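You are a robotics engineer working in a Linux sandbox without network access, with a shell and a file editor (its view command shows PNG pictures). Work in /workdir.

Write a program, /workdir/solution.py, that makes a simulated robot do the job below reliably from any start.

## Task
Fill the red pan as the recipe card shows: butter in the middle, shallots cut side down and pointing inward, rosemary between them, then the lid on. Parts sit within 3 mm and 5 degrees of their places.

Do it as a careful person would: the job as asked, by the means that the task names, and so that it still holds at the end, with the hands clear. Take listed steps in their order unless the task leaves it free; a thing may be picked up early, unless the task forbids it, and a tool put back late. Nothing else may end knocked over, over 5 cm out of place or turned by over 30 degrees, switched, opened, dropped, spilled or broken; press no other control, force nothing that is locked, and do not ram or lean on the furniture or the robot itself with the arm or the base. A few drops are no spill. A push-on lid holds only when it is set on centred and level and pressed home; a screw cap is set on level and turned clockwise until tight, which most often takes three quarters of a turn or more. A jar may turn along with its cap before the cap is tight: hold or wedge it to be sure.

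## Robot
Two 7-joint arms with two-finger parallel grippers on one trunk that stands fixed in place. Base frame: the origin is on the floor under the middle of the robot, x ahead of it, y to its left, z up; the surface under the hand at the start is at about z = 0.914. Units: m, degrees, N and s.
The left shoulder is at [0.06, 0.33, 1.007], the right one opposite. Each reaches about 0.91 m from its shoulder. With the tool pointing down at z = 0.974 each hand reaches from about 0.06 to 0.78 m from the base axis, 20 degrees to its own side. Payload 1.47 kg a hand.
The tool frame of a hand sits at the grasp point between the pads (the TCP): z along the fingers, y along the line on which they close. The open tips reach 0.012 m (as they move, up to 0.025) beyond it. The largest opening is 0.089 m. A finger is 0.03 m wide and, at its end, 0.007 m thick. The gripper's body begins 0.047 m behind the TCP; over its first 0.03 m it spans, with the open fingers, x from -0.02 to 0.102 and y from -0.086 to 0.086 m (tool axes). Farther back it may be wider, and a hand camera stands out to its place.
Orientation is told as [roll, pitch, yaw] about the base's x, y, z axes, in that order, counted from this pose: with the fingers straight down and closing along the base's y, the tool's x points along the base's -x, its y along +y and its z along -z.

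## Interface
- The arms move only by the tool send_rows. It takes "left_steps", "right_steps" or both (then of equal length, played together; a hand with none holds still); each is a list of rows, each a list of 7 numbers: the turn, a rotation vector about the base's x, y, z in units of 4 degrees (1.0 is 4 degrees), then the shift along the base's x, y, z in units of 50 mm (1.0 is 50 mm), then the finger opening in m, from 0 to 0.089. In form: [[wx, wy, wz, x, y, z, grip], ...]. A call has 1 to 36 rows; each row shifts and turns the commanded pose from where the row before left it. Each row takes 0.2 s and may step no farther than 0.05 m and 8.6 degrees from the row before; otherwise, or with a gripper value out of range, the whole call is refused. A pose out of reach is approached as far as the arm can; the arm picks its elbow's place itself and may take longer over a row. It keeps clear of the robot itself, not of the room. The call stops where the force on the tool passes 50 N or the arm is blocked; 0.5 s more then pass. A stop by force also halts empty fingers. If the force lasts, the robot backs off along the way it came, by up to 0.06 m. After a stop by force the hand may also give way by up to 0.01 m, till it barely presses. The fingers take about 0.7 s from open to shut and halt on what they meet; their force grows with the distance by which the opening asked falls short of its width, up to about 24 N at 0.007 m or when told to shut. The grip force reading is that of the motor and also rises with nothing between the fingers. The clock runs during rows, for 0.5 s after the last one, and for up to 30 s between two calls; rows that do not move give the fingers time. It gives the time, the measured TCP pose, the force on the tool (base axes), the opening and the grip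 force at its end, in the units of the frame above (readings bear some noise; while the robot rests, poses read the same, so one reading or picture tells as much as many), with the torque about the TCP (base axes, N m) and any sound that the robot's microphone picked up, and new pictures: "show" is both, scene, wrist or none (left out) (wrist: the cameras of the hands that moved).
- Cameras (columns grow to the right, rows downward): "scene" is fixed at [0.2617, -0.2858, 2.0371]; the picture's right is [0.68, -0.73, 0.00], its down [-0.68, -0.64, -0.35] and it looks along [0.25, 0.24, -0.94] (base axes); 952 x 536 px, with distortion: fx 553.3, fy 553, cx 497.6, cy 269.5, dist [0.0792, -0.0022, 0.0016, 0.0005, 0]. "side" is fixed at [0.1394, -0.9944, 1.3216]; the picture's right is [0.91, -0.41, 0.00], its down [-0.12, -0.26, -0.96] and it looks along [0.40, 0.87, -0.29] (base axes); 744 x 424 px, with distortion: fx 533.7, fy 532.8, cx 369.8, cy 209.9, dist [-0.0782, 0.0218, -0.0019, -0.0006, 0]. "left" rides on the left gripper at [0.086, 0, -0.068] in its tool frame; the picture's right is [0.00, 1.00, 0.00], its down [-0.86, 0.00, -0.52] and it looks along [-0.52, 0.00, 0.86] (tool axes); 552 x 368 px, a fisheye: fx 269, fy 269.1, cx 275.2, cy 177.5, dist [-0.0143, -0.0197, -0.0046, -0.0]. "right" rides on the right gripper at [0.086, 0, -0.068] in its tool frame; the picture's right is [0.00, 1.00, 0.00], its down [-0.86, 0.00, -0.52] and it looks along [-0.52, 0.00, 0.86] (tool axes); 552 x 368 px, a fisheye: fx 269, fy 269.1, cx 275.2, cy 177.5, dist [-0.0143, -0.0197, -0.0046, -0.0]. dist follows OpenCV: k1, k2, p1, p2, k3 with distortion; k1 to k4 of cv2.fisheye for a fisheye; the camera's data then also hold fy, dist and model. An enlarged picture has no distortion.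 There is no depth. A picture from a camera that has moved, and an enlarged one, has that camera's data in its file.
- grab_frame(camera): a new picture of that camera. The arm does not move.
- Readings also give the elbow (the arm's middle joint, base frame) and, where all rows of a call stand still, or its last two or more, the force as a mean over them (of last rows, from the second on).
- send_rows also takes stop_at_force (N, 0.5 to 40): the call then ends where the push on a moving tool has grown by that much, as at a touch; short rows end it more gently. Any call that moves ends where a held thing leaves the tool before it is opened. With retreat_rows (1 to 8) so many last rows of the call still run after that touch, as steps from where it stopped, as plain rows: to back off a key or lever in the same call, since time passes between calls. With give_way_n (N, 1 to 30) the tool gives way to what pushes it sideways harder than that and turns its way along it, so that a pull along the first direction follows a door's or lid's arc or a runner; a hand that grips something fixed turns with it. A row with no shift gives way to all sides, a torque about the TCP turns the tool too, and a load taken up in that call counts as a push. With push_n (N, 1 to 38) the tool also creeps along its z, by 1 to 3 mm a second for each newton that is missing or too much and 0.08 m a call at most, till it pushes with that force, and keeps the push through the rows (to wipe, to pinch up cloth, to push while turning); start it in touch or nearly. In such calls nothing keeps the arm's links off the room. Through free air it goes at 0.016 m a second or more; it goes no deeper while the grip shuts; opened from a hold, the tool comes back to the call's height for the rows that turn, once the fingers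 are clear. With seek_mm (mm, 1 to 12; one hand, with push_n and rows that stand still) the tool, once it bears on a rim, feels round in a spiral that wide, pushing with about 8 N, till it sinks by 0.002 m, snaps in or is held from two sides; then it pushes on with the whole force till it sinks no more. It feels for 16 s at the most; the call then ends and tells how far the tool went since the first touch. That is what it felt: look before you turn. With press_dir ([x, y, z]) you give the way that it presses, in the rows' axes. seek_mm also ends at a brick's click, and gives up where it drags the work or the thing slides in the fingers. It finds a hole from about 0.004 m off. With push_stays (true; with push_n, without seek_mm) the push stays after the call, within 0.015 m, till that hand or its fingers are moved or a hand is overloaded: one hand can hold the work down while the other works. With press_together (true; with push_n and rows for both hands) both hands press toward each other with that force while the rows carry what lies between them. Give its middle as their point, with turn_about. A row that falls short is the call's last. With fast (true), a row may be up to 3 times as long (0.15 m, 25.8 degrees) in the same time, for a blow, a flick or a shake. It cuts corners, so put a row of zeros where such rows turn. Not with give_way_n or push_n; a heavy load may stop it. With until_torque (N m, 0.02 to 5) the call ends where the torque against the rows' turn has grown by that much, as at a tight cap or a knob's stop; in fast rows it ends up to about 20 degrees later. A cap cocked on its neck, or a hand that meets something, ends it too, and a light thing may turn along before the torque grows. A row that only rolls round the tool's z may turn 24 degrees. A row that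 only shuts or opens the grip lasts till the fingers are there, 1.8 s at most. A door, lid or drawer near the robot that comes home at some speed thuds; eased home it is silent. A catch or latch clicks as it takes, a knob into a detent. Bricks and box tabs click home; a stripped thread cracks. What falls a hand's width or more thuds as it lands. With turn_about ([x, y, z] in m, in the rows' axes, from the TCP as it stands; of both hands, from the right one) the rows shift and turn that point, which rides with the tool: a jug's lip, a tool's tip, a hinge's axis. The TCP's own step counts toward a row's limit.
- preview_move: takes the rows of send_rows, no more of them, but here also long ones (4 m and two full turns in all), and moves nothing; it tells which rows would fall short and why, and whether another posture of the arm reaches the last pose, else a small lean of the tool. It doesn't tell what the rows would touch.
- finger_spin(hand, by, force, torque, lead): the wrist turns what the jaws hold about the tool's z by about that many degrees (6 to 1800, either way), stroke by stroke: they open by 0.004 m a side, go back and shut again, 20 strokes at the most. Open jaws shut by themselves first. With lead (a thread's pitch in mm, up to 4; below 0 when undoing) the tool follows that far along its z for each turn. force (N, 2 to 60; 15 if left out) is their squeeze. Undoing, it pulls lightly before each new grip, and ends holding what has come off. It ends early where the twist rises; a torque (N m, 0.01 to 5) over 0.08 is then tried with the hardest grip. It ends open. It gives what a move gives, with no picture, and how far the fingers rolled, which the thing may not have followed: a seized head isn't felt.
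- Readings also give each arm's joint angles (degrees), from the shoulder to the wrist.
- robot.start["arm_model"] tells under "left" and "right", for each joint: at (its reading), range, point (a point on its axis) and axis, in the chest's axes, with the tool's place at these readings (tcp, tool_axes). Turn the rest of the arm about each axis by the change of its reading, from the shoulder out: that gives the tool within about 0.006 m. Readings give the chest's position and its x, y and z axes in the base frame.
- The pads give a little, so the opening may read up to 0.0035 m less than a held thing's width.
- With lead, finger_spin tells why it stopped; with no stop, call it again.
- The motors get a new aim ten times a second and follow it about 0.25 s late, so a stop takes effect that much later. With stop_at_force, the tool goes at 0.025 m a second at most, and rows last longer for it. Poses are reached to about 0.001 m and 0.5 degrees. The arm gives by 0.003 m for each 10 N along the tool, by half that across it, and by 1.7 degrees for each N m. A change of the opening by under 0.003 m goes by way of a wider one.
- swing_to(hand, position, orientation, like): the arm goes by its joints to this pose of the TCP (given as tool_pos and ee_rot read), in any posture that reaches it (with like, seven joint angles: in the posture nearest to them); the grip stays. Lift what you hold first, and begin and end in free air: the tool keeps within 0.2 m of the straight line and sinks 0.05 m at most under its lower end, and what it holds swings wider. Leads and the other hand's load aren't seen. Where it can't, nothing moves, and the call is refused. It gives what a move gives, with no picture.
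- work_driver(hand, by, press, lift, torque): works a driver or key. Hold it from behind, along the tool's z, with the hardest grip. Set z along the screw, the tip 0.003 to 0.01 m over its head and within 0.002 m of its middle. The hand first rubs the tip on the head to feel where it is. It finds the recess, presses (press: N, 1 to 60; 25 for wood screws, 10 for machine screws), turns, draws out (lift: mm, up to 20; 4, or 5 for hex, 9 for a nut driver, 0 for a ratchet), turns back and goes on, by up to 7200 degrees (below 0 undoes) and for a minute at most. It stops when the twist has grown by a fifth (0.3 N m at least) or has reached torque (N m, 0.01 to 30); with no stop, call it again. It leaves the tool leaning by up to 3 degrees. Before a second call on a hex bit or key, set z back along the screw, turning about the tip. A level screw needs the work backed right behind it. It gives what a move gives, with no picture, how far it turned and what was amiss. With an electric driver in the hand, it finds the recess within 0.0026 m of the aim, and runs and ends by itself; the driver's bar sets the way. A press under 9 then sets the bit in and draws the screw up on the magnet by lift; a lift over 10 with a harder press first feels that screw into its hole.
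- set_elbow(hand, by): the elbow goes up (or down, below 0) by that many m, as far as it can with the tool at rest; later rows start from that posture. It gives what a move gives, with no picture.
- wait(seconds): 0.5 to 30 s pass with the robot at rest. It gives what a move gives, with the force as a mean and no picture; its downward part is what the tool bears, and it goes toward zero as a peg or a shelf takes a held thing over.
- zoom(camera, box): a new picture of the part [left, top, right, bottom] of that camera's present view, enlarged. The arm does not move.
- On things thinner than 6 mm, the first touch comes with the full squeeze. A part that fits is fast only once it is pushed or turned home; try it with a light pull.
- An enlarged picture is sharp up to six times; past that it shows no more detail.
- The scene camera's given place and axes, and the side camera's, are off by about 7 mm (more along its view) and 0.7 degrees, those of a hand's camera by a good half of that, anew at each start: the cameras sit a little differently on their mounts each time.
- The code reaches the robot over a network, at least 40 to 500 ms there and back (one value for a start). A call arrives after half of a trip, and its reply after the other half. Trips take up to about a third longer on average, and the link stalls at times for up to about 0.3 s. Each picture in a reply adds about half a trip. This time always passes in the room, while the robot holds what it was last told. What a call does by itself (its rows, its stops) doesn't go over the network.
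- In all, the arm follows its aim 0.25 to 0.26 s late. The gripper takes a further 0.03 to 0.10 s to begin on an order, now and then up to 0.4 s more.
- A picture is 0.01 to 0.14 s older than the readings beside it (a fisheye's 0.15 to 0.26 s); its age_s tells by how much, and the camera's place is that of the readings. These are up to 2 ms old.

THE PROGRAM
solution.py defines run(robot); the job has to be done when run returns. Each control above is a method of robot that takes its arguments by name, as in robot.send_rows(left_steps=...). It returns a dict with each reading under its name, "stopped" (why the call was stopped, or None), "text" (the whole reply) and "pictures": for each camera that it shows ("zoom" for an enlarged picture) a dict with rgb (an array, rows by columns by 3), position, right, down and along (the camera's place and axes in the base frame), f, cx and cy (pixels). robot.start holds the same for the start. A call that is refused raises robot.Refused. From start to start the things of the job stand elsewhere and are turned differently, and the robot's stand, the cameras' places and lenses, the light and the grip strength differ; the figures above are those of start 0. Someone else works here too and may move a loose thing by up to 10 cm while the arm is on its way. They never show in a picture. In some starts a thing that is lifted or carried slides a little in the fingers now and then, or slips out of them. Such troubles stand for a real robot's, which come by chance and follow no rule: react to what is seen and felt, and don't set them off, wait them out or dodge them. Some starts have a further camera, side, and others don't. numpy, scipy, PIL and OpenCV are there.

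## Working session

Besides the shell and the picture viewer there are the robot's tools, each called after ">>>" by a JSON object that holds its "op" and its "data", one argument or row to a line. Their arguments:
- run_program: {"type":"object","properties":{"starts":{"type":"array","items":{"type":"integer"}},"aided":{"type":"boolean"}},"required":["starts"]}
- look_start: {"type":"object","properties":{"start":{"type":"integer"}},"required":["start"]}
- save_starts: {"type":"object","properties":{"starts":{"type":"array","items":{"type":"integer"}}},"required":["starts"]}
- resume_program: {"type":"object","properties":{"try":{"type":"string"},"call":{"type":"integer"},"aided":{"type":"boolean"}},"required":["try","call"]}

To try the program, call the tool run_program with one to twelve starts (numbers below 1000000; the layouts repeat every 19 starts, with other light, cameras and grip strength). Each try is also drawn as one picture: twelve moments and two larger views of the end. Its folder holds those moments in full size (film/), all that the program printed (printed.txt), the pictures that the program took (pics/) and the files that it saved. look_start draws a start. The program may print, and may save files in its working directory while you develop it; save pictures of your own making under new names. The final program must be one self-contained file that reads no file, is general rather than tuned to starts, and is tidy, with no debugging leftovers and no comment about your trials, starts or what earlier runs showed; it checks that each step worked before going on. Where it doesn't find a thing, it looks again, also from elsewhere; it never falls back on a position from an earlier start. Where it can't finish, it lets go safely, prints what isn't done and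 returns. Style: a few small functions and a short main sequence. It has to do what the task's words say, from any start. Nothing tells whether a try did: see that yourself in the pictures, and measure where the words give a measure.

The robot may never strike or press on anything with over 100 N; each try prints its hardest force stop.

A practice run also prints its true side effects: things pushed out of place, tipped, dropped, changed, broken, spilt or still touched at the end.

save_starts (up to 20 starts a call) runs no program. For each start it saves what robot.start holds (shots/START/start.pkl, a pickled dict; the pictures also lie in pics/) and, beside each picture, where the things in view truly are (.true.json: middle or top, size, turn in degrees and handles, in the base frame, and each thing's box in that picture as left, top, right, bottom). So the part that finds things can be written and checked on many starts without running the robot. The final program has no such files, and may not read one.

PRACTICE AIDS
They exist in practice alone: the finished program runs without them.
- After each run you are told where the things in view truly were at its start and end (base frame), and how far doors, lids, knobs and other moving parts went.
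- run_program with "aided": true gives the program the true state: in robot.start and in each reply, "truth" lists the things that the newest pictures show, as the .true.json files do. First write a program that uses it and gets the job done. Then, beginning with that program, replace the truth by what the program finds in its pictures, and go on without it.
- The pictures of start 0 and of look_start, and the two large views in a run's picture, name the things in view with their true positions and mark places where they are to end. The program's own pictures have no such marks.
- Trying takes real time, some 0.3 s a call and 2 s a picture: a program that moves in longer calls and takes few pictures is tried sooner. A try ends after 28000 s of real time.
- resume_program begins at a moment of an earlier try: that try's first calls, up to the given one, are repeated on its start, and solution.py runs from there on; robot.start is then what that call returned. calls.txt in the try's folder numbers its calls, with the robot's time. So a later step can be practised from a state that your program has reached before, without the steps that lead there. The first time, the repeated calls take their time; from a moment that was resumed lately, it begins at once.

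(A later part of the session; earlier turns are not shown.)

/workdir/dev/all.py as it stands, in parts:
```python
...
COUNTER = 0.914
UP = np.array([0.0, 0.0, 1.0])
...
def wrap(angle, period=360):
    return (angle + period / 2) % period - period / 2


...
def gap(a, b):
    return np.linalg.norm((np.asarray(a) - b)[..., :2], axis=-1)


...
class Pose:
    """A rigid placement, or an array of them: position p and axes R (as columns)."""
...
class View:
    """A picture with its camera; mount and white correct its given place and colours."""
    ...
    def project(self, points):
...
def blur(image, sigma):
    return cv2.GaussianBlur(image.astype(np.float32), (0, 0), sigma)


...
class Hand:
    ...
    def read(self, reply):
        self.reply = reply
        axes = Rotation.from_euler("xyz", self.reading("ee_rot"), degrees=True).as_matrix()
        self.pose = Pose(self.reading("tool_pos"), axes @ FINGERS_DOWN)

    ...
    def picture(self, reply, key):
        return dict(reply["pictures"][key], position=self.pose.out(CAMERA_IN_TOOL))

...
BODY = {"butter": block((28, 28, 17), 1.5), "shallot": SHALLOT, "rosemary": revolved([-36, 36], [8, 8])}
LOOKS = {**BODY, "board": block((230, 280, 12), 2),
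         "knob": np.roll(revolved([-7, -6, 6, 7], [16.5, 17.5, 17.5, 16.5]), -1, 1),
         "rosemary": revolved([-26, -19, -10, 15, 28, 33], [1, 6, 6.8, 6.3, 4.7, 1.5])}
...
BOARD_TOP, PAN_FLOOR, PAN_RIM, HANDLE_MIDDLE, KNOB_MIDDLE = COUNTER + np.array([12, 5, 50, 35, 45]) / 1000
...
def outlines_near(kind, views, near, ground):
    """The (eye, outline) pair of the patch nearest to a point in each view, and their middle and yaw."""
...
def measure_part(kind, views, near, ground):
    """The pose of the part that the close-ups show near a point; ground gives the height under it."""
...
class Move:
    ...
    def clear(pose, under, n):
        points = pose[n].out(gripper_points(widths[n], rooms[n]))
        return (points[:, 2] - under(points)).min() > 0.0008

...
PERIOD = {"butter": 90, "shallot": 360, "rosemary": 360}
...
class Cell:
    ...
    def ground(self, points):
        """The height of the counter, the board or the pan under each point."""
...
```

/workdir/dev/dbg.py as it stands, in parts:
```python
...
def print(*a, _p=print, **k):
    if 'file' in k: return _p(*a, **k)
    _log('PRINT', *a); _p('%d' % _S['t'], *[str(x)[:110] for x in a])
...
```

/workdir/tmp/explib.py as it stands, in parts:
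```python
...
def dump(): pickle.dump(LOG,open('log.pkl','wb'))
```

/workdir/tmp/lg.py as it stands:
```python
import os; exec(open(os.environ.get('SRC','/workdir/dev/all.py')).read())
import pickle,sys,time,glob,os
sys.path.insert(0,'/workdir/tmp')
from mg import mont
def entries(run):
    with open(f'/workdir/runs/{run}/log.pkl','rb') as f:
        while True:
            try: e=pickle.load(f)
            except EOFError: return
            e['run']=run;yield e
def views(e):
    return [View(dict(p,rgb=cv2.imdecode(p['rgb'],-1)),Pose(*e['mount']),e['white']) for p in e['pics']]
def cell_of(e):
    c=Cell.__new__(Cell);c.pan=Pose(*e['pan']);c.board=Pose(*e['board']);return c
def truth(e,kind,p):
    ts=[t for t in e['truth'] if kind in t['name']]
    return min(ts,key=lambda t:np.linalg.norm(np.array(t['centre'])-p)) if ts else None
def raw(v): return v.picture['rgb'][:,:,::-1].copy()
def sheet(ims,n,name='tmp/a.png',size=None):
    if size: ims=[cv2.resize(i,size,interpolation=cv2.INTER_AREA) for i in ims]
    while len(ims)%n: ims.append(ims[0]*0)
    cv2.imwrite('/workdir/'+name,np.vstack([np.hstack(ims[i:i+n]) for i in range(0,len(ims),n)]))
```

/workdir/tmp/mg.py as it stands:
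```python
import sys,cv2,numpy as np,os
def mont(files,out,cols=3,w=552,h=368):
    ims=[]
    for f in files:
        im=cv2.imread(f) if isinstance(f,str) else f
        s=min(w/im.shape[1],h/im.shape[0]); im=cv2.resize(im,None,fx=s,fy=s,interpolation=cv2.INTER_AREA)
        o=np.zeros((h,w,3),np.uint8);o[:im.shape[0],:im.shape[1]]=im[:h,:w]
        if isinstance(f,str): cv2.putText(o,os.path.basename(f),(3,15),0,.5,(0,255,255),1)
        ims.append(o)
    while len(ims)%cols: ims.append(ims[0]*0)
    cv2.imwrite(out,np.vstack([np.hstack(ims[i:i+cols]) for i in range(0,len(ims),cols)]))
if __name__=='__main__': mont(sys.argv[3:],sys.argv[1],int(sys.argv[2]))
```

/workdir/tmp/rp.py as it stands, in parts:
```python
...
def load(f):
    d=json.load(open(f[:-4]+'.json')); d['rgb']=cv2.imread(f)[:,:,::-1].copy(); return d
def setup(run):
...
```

View /workdir/tmp/a.png

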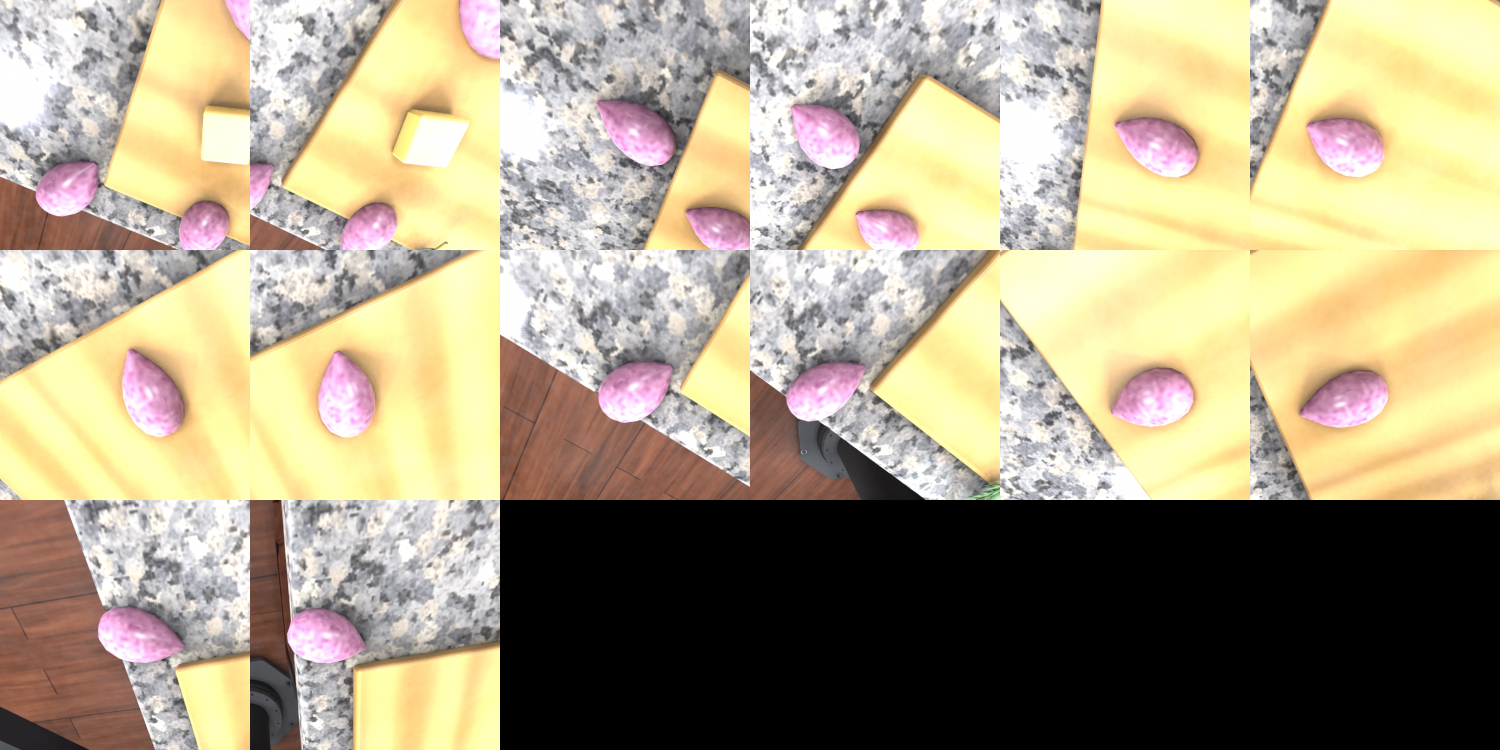

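```bash
cd /workdir; cat > tmp/rs.py <<'E'
exec(open('/workdir/tmp/rp.py').read().split("if __name__")[0])
f='/workdir/tmp/set197.pkl'
if not os.path.exists(f):
    c,looks,look=setup('030_start197'); S=[]
    for n,(hand,fs) in looks.items():
        if hand=='left':
            vs,near=look(n); S.append((n,[v.picture for v in vs],vs[0].white,near,[(v.pose.p,v.pose.R) for v in vs]))
    pickle.dump(((c.pan.p,c.pan.R),(c.board.p,c.board.R),S),open(f,'wb'))
pan,board,S=pickle.load(open(f,'rb')); c=cell_of(dict(pan=pan,board=board)); ims=[]
_fs=fit_silhouettes; M=[]
def fit_silhouettes(*a,**k):
    o=_fs(*a,**k); M.append(o[1]); return o
for n,ps,white,near,poses in S:
    vs=[View(p,white=white) for p in ps]
    for v,q in zip(vs,poses): v.pose=Pose(*q)
    k='butter' if n<60 else 'shallot'; M.clear()
    try: p=measure_part(k,vs[2:],near,c.ground); print(n,k,p.p.round(4),'yaw %.1f tilt %.0f missed %.2f'%(p.yaw,p.tilt,min(M)))
    except Trouble as t: p=None; print(n,k,near.round(3),t,np.round(min(M+[9]),2))
    for v,(eye,o) in zip(vs[2:],outlines_near(k,vs[2:],near,c.ground)[0]):
        im=raw(v)
        if p: cv2.polylines(im,[cv2.convexHull(np.int32(v.project(p.out(LOOKS[k]))))],True,(255,128,0),1)
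        for q in v.project(o): cv2.circle(im,tuple(np.int32(q)),1,(0,0,0),-1)
        x,y=np.int32(v.project(o.mean(0))); ims.append(cv2.getRectSubPix(im,(240,240),(int(x),int(y))))
sheet(ims,6,size=(280,280))
E
export OMP_NUM_THREADS=1; python tmp/rs.py; python - <<'E'
import glob,cv2,os,numpy as np
out={}
for d in sorted(glob.glob('/workdir/runs/*_start*')):
    s=int(d.split('start')[1])
    fs=sorted(glob.glob(d+'/pics/*.png'),key=lambda f:int(os.path.basename(f).split('_')[0]))
    for hand in('left','right'):
        g=[f for f in fs if f.endswith(hand+'.png')][2:7]
        if len(g)<5: continue
        px=np.concatenate([cv2.blur(cv2.imread(f),(9,9))[20:200:4,120:430:4].reshape(-1,3) for f in g]).astype(float)
        px=px[(np.ptp(px,axis=1)<.22*px.mean(1))&(px.mean(1)>25)]
        if len(px)>100: out[s,hand]=np.median(px.mean(1))
for hand in('left','right'):
    x=sorted((int(v),s) for (s,h),v in out.items() if h==hand); print(hand,len(x),np.percentile([a for a,b in x],[0,10,50,90,100]),x[-8:],x[:4])
E
```

```text
50 butter [0.545 0.198 0.93 ] the pictures of the butter do not agree 0.7
121 shallot [0.6643 0.1507 0.9235] yaw 32.7 tilt 0 missed 0.38
183 shallot [0.596 0.117 0.93 ] the pictures of the shallot do not agree 0.57
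333 shallot [0.596 0.126 0.93 ] the pictures of the shallot do not agree 0.47
365 shallot [0.528 0.261 0.93 ] the pictures of the shallot do not agree 0.57
460 shallot [0.588 0.106 0.93 ] the pictures of the shallot do not agree 0.47
524 shallot [0.5174 0.2739 0.9235] yaw -68.3 tilt 0 missed 0.42
left 37 [ 67.   78.6  89.  111.2 172. ] [(104, 169), (105, 88), (106, 150), (110, 159), (113, 175), (114, 94), (115, 167), (172, 197)] [(67, 152), (73, 83), (78, 76), (78, 161)]
right 37 [ 78.   84.6 105.  133.2 153. ] [(126, 169), (131, 79), (131, 157), (132, 164), (135, 91), (135, 172), (140, 162), (153, 168)] [(78, 155), (79, 154), (83, 161), (84, 175)]
```

View /workdir/tmp/a.png

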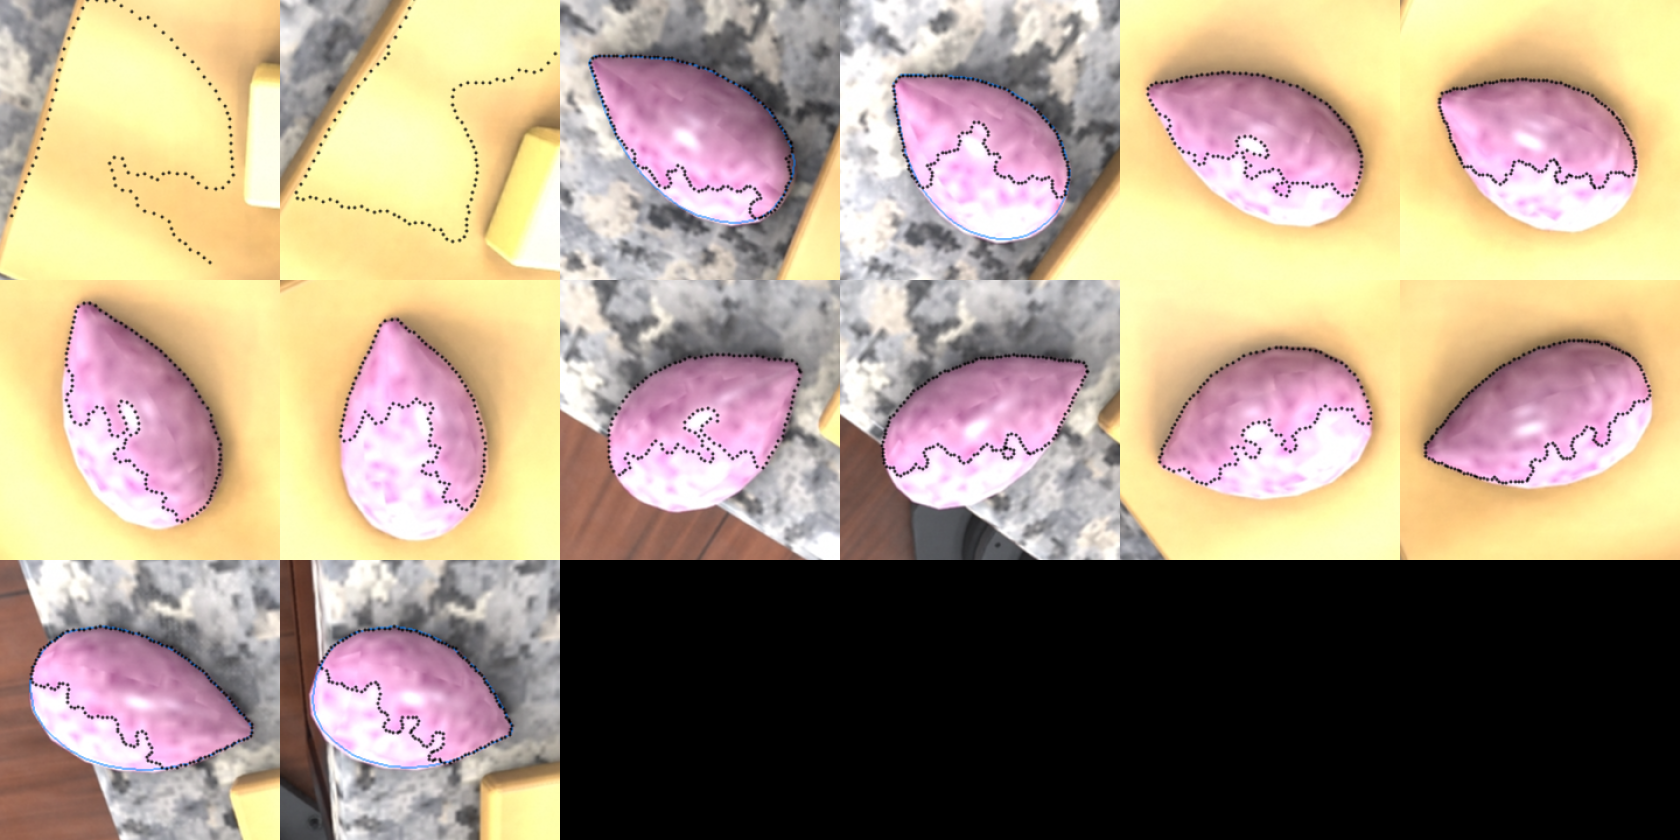

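```bash
cd /workdir; cat > tmp/g1.py <<'E'
# logged looks, brightened so that granite reads LEVEL (0 = as taken)
exec(open('/workdir/tmp/lg.py').read())
f='/workdir/tmp/set_mix.pkl'
if not os.path.exists(f):
    S=[]
    for run in '028_start79 028_start82 028_start88 028_start89 028_start90 028_start92 028_start94 028_start96 026_start76 026_start77 026_start83 026_start91'.split():
        got={}
        for e in entries(run):
            if e['tag']!='look' or e['kind'] not in BODY: continue
            t=truth(e,e['kind'],np.array(e['point']))
            if not t or gap(t['centre'],e['point'])>.02: continue
            key=(e['kind'],float(cell_of(e).ground(np.array(t['centre']))))
            got[key]=got.get(key,0)+1
            if got[key]<=(2 if e['kind']=='shallot' else 1): S.append(e)
    pickle.dump(S,open(f,'wb'))
S=pickle.load(open(f,'rb')); K=sys.argv[1].split(',')
def bright(e,level):
    G=level/np.mean(e['white']) if level else 1
    return [View(dict(v.picture,rgb=np.uint8(np.minimum(v.picture['rgb']*float(G),255))),Pose(*e['mount']),e['white']*G) for v in views(e)]
if __name__=='__main__':
  for level in map(float,sys.argv[2:]):
    R={}
    for i,e in enumerate(S):
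        k=e['kind']
        if k not in K: continue
        c=cell_of(e); t=truth(e,k,np.array(e['point'])); g={PAN_FLOOR:'pan',BOARD_TOP:'board',COUNTER:'counter'}.get(float(c.ground(np.array(t['centre']))),'?')
        try:
            p=measure_part(k,bright(e,level)[2:],e['point'],c.ground); d=gap(p.p,t['centre'])*1e3
            bad=d>2 or abs(wrap(p.yaw-t['yaw'],PERIOD[k]))>3 and t['tilt']<60 or k!='rosemary' and abs(p.tilt-t['tilt'])>6 and not(k=='butter' and t['tilt']>60)
            R.setdefault((k,g),[]).append(('W%d'%i if bad else '.',d))
        except Trouble as x: R.setdefault((k,g),[]).append(('T%d'%i,np.nan))
    for key,r in sorted(R.items()): print(level,*key,'n',len(r),'median mm %.2f'%np.nanmedian([d for _,d in r]),' '.join(a for a,_ in r if a!='.'),flush=True)
E
export OMP_NUM_THREADS=1; python -c "
import sys; sys.argv=['x','none']; __name__='y'; exec(open('tmp/g1.py').read()); print(len(S))"
(timeout 500 python tmp/g1.py shallot 0 150 175 > tmp/ga.txt 2>&1 &); timeout 500 python tmp/g1.py butter,rosemary 0 150 175 > tmp/gb.txt 2>&1; sleep 60; cat tmp/ga.txt tmp/gb.txt
python - <<'E'
import glob,cv2,numpy as np
for s in ('030_start197','030_start178','029_start159','030_start168','030_start162','029_start152','029_start155'):
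    print(s,[np.round(np.percentile(cv2.imread(f'/workdir/runs/{s}/pics/000_{h}.png').mean(-1),[50,90,98])).tolist() for h in('left','right')],[round(cv2.imread(f'/workdir/runs/{s}/pics/000_{h}.png').mean()) for h in('left','right')])
E
```

```text
134
0.0 shallot ? n 1 median mm 1.25 
0.0 shallot board n 24 median mm 0.54 
0.0 shallot counter n 24 median mm 0.53 
0.0 shallot pan n 24 median mm 0.41 
150.0 shallot ? n 1 median mm 1.21 
150.0 shallot board n 24 median mm 0.52 T3 T69 T80 T82
150.0 shallot counter n 24 median mm 0.58 T84
150.0 shallot pan n 24 median mm 0.47 
0.0 butter board n 11 median mm 0.56 
0.0 butter counter n 2 median mm 0.22 W44
0.0 butter pan n 12 median mm 0.63 
0.0 rosemary board n 12 median mm 0.88 
0.0 rosemary counter n 12 median mm 0.60 
0.0 rosemary pan n 12 median mm 0.55 
150.0 butter board n 11 median mm 0.62 
150.0 butter counter n 2 median mm 0.33 W44
150.0 butter pan n 12 median mm 0.86 T34
150.0 rosemary board n 12 median mm 0.87 
150.0 rosemary counter n 12 median mm 0.62 
150.0 rosemary pan n 12 median mm 0.55 
175.0 butter board n 11 median mm 0.68 T0 W33 T67 T78 W89
175.0 butter counter n 2 median mm 0.39 W44
/workdir/tmp/g1.py:32: RuntimeWarning: All-NaN slice encountered
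  for key,r in sorted(R.items()): print(level,*key,'n',len(r),'median mm %.2f'%np.nanmedian([d for _,d in r]),' '.join(a for a,_ in r if a!='.'),flush=True)
175.0 butter pan n 12 median mm nan T1 T12 T23 T34 T46 T57 T68 T79 T90 T101 T112 T123
175.0 rosemary board n 12 median mm 0.90 
175.0 rosemary counter n 12 median mm 0.60 
175.0 rosemary pan n 12 median mm 0.56 
030_start197 [[94.0, 218.0, 254.0], [58.0, 123.0, 251.0]] [118, 70]
030_start178 [[69.0, 125.0, 161.0], [60.0, 116.0, 155.0]] [70, 66]
029_start159 [[77.0, 150.0, 205.0], [61.0, 127.0, 169.0]] [84, 69]
030_start168 [[89.0, 151.0, 205.0], [104.0, 189.0, 252.0]] [92, 107]
030_start162 [[81.0, 150.0, 193.0], [85.0, 161.0, 223.0]] [83, 91]
029_start152 [[39.0, 90.0, 181.0], [62.0, 124.0, 180.0]] [49, 68]
029_start155 [[37.0, 65.0, 109.0], [59.0, 123.0, 168.0]] [37, 67]
```

```bash
cd /workdir; cat tmp/ga.txt tmp/gb.txt | grep -v -i warn; cat > tmp/g2.py <<'E'
import sys; A=sys.argv[1:]; sys.argv=['x','none']; __name__='y'; exec(open('/workdir/tmp/g1.py').read())
ims=[]; level=float(A[0])
for i in map(int,A[1:]):
    e=S[i]; k=e['kind']; c=cell_of(e); vs=bright(e,level)[2:]; t=truth(e,k,np.array(e['point']))
    try: p=measure_part(k,vs,e['point'],c.ground); print(i,k,np.round((p.p-t['centre'])*1e3,1),'yaw %.1f tilt %.0f/%d'%(wrap(p.yaw-t['yaw'],PERIOD[k]),p.tilt,t['tilt']),e['white'].round())
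    except Trouble as x: p=None; print(i,k,x,e['white'].round())
    try: outs=outlines_near(k,vs,e['point'],c.ground)[0]
    except Trouble: outs=[(0,np.zeros((0,3)))]*2
    for v,(eye,o) in zip(vs,outs):
        im=raw(v)
        if p: cv2.polylines(im,[cv2.convexHull(np.int32(v.project(p.out(LOOKS[k]))))],True,(255,128,0),1)
        for q in v.project(o): cv2.circle(im,tuple(np.int32(q)),1,(0,0,0),-1)
        x,y=np.int32(v.project(np.array(t['centre']))); ims.append(cv2.getRectSubPix(im,(260,260),(int(x),int(y))))
    if k=='butter':
        v=vs[0]; x,y=np.int32(v.project(np.array(t['centre'])+.008*UP)); print('   top',v.picture['rgb'][y,x],'around',v.picture['rgb'][y,max(x-110,0)],v.picture['rgb'][max(y-110,0),x])
sheet(ims,6,size=(260,260))
E
OMP_NUM_THREADS=1 python tmp/g2.py 175 1 12 23 34 46 57 0 33 67
```

```text
0.0 shallot ? n 1 median mm 1.25 
0.0 shallot board n 24 median mm 0.54 
0.0 shallot counter n 24 median mm 0.53 
0.0 shallot pan n 24 median mm 0.41 
150.0 shallot ? n 1 median mm 1.21 
150.0 shallot board n 24 median mm 0.52 T3 T69 T80 T82
150.0 shallot counter n 24 median mm 0.58 T84
150.0 shallot pan n 24 median mm 0.47 
175.0 shallot ? n 1 median mm 1.22 
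175.0 shallot board n 24 median mm 0.55 T3 T59 T69 W80 T82
175.0 shallot counter n 24 median mm 0.67 T6 T73 T84 T85
175.0 shallot pan n 24 median mm 0.50 T27 T70 T71 T81
0.0 butter board n 11 median mm 0.56 
0.0 butter counter n 2 median mm 0.22 W44
0.0 butter pan n 12 median mm 0.63 
0.0 rosemary board n 12 median mm 0.88 
0.0 rosemary counter n 12 median mm 0.60 
0.0 rosemary pan n 12 median mm 0.55 
150.0 butter board n 11 median mm 0.62 
150.0 butter counter n 2 median mm 0.33 W44
150.0 butter pan n 12 median mm 0.86 T34
150.0 rosemary board n 12 median mm 0.87 
150.0 rosemary counter n 12 median mm 0.62 
150.0 rosemary pan n 12 median mm 0.55 
175.0 butter board n 11 median mm 0.68 T0 W33 T67 T78 W89
175.0 butter counter n 2 median mm 0.39 W44
  for key,r in sorted(R.items()): print(level,*key,'n',len(r),'median mm %.2f'%np.nanmedian([d for _,d in r]),' '.join(a for a,_ in r if a!='.'),flush=True)
175.0 butter pan n 12 median mm nan T1 T12 T23 T34 T46 T57 T68 T79 T90 T101 T112 T123
175.0 rosemary board n 12 median mm 0.90 
175.0 rosemary counter n 12 median mm 0.60 
175.0 rosemary pan n 12 median mm 0.56 
1 butter no butter is in view where it was expected [94. 94. 90.]
   top [255 255 234] around [255 255 255] [255 255 255]
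12 butter no butter is in view where it was expected [90. 87. 82.]
   top [255 255 171] around [255 255 216] [255 255 213]
23 butter no butter is in view where it was expected [112. 104. 101.]
   top [255 255 192] around [255 255 250] [255 255 238]
34 butter no butter is in view where it was expected [89. 87. 86.]
   top [255 255 172] around [255 255 240] [255 255 236]
46 butter no butter is in view where it was expected [105.  97.  90.]
   top [255 255 174] around [255 255 239] [255 255 232]
57 butter no butter is in view where it was expected [98. 92. 87.]
   top [255 255 191] around [255 255 238] [255 255 227]
0 butter no butter is in view where it was expected [94. 94. 90.]
   top [255 255 243] around [255 255 183] [255 238 158]
33 butter [ 1.   0.2 10.4] yaw -2.1 tilt 43/0 [90. 86. 87.]
   top [255 255 255] around [255 255 194] [255 240 178]
67 butter the pictures of the butter do not agree [135. 139. 146.]
   top [255 255 255] around [255 255 185] [201 171 122]
```

View /workdir/tmp/a.png

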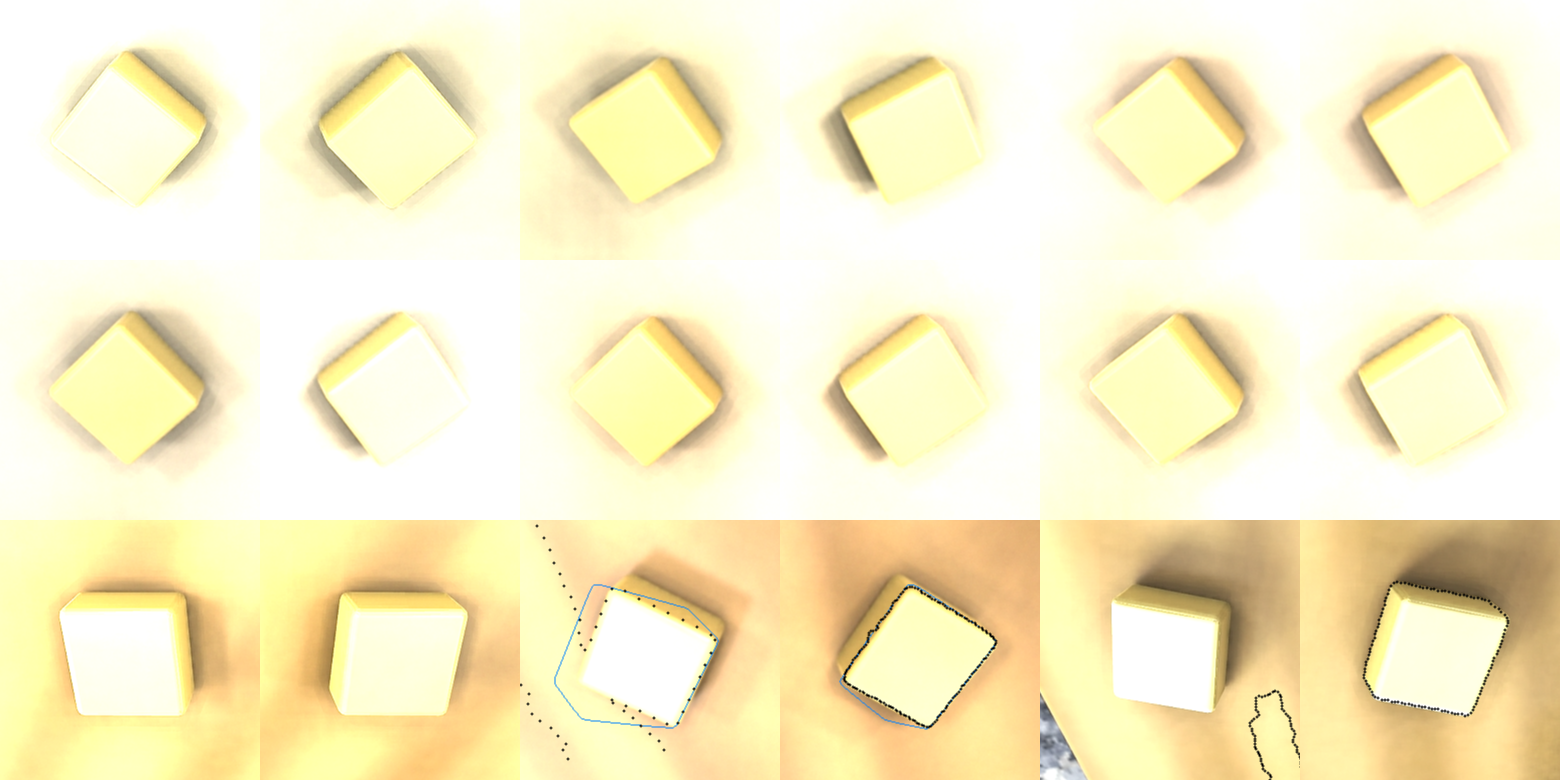

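```bash
cd /workdir; cmp solution.py tmp/final_v4.py && cmp solution.py runs/030_start197/solution.py && echo "identical to the last run"; grep -n -i -E "open\(|pickle|truth|aided|debug|trial|imwrite|json" solution.py; grep -n "#" solution.py; grep -n "print(" solution.py; grep -n -E "^(import|from)" solution.py
```

```text
identical to the last run
25:# ---------------------------------------------------------------- geometry
97:# ----------------------------------------------------------------- cameras
237:# -------------------------------------------------------------------- arms
414:# ------------------------------------------------------------------ things
464:# -------------------------------------------------------------- perception
810:# ---------------------------------------------------------------- planning
971:# ------------------------------------------------------ what is known so far
1099:# ---------------------------------------------------------------- handling
1251:# --------------------------------------------------------------------- lid
1358:# --------------------------------------------------------------------- job
1236:            print(f"{slot.kind}: {trouble}; looking again")
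1353:            print(f"lid: {trouble}; looking again")
1367:        print("Done: the pan is filled and its lid is on.")
1370:        print(f"Stopped: {trouble}. Not in place: {', '.join(missing + ['lid'])}.")
2:import contextlib
3:import copy
4:import functools
5:import itertools
7:import cv2
8:import numpy as np
9:from scipy.optimize import approx_fprime, least_squares
10:from scipy.spatial.transform import Rotation
```

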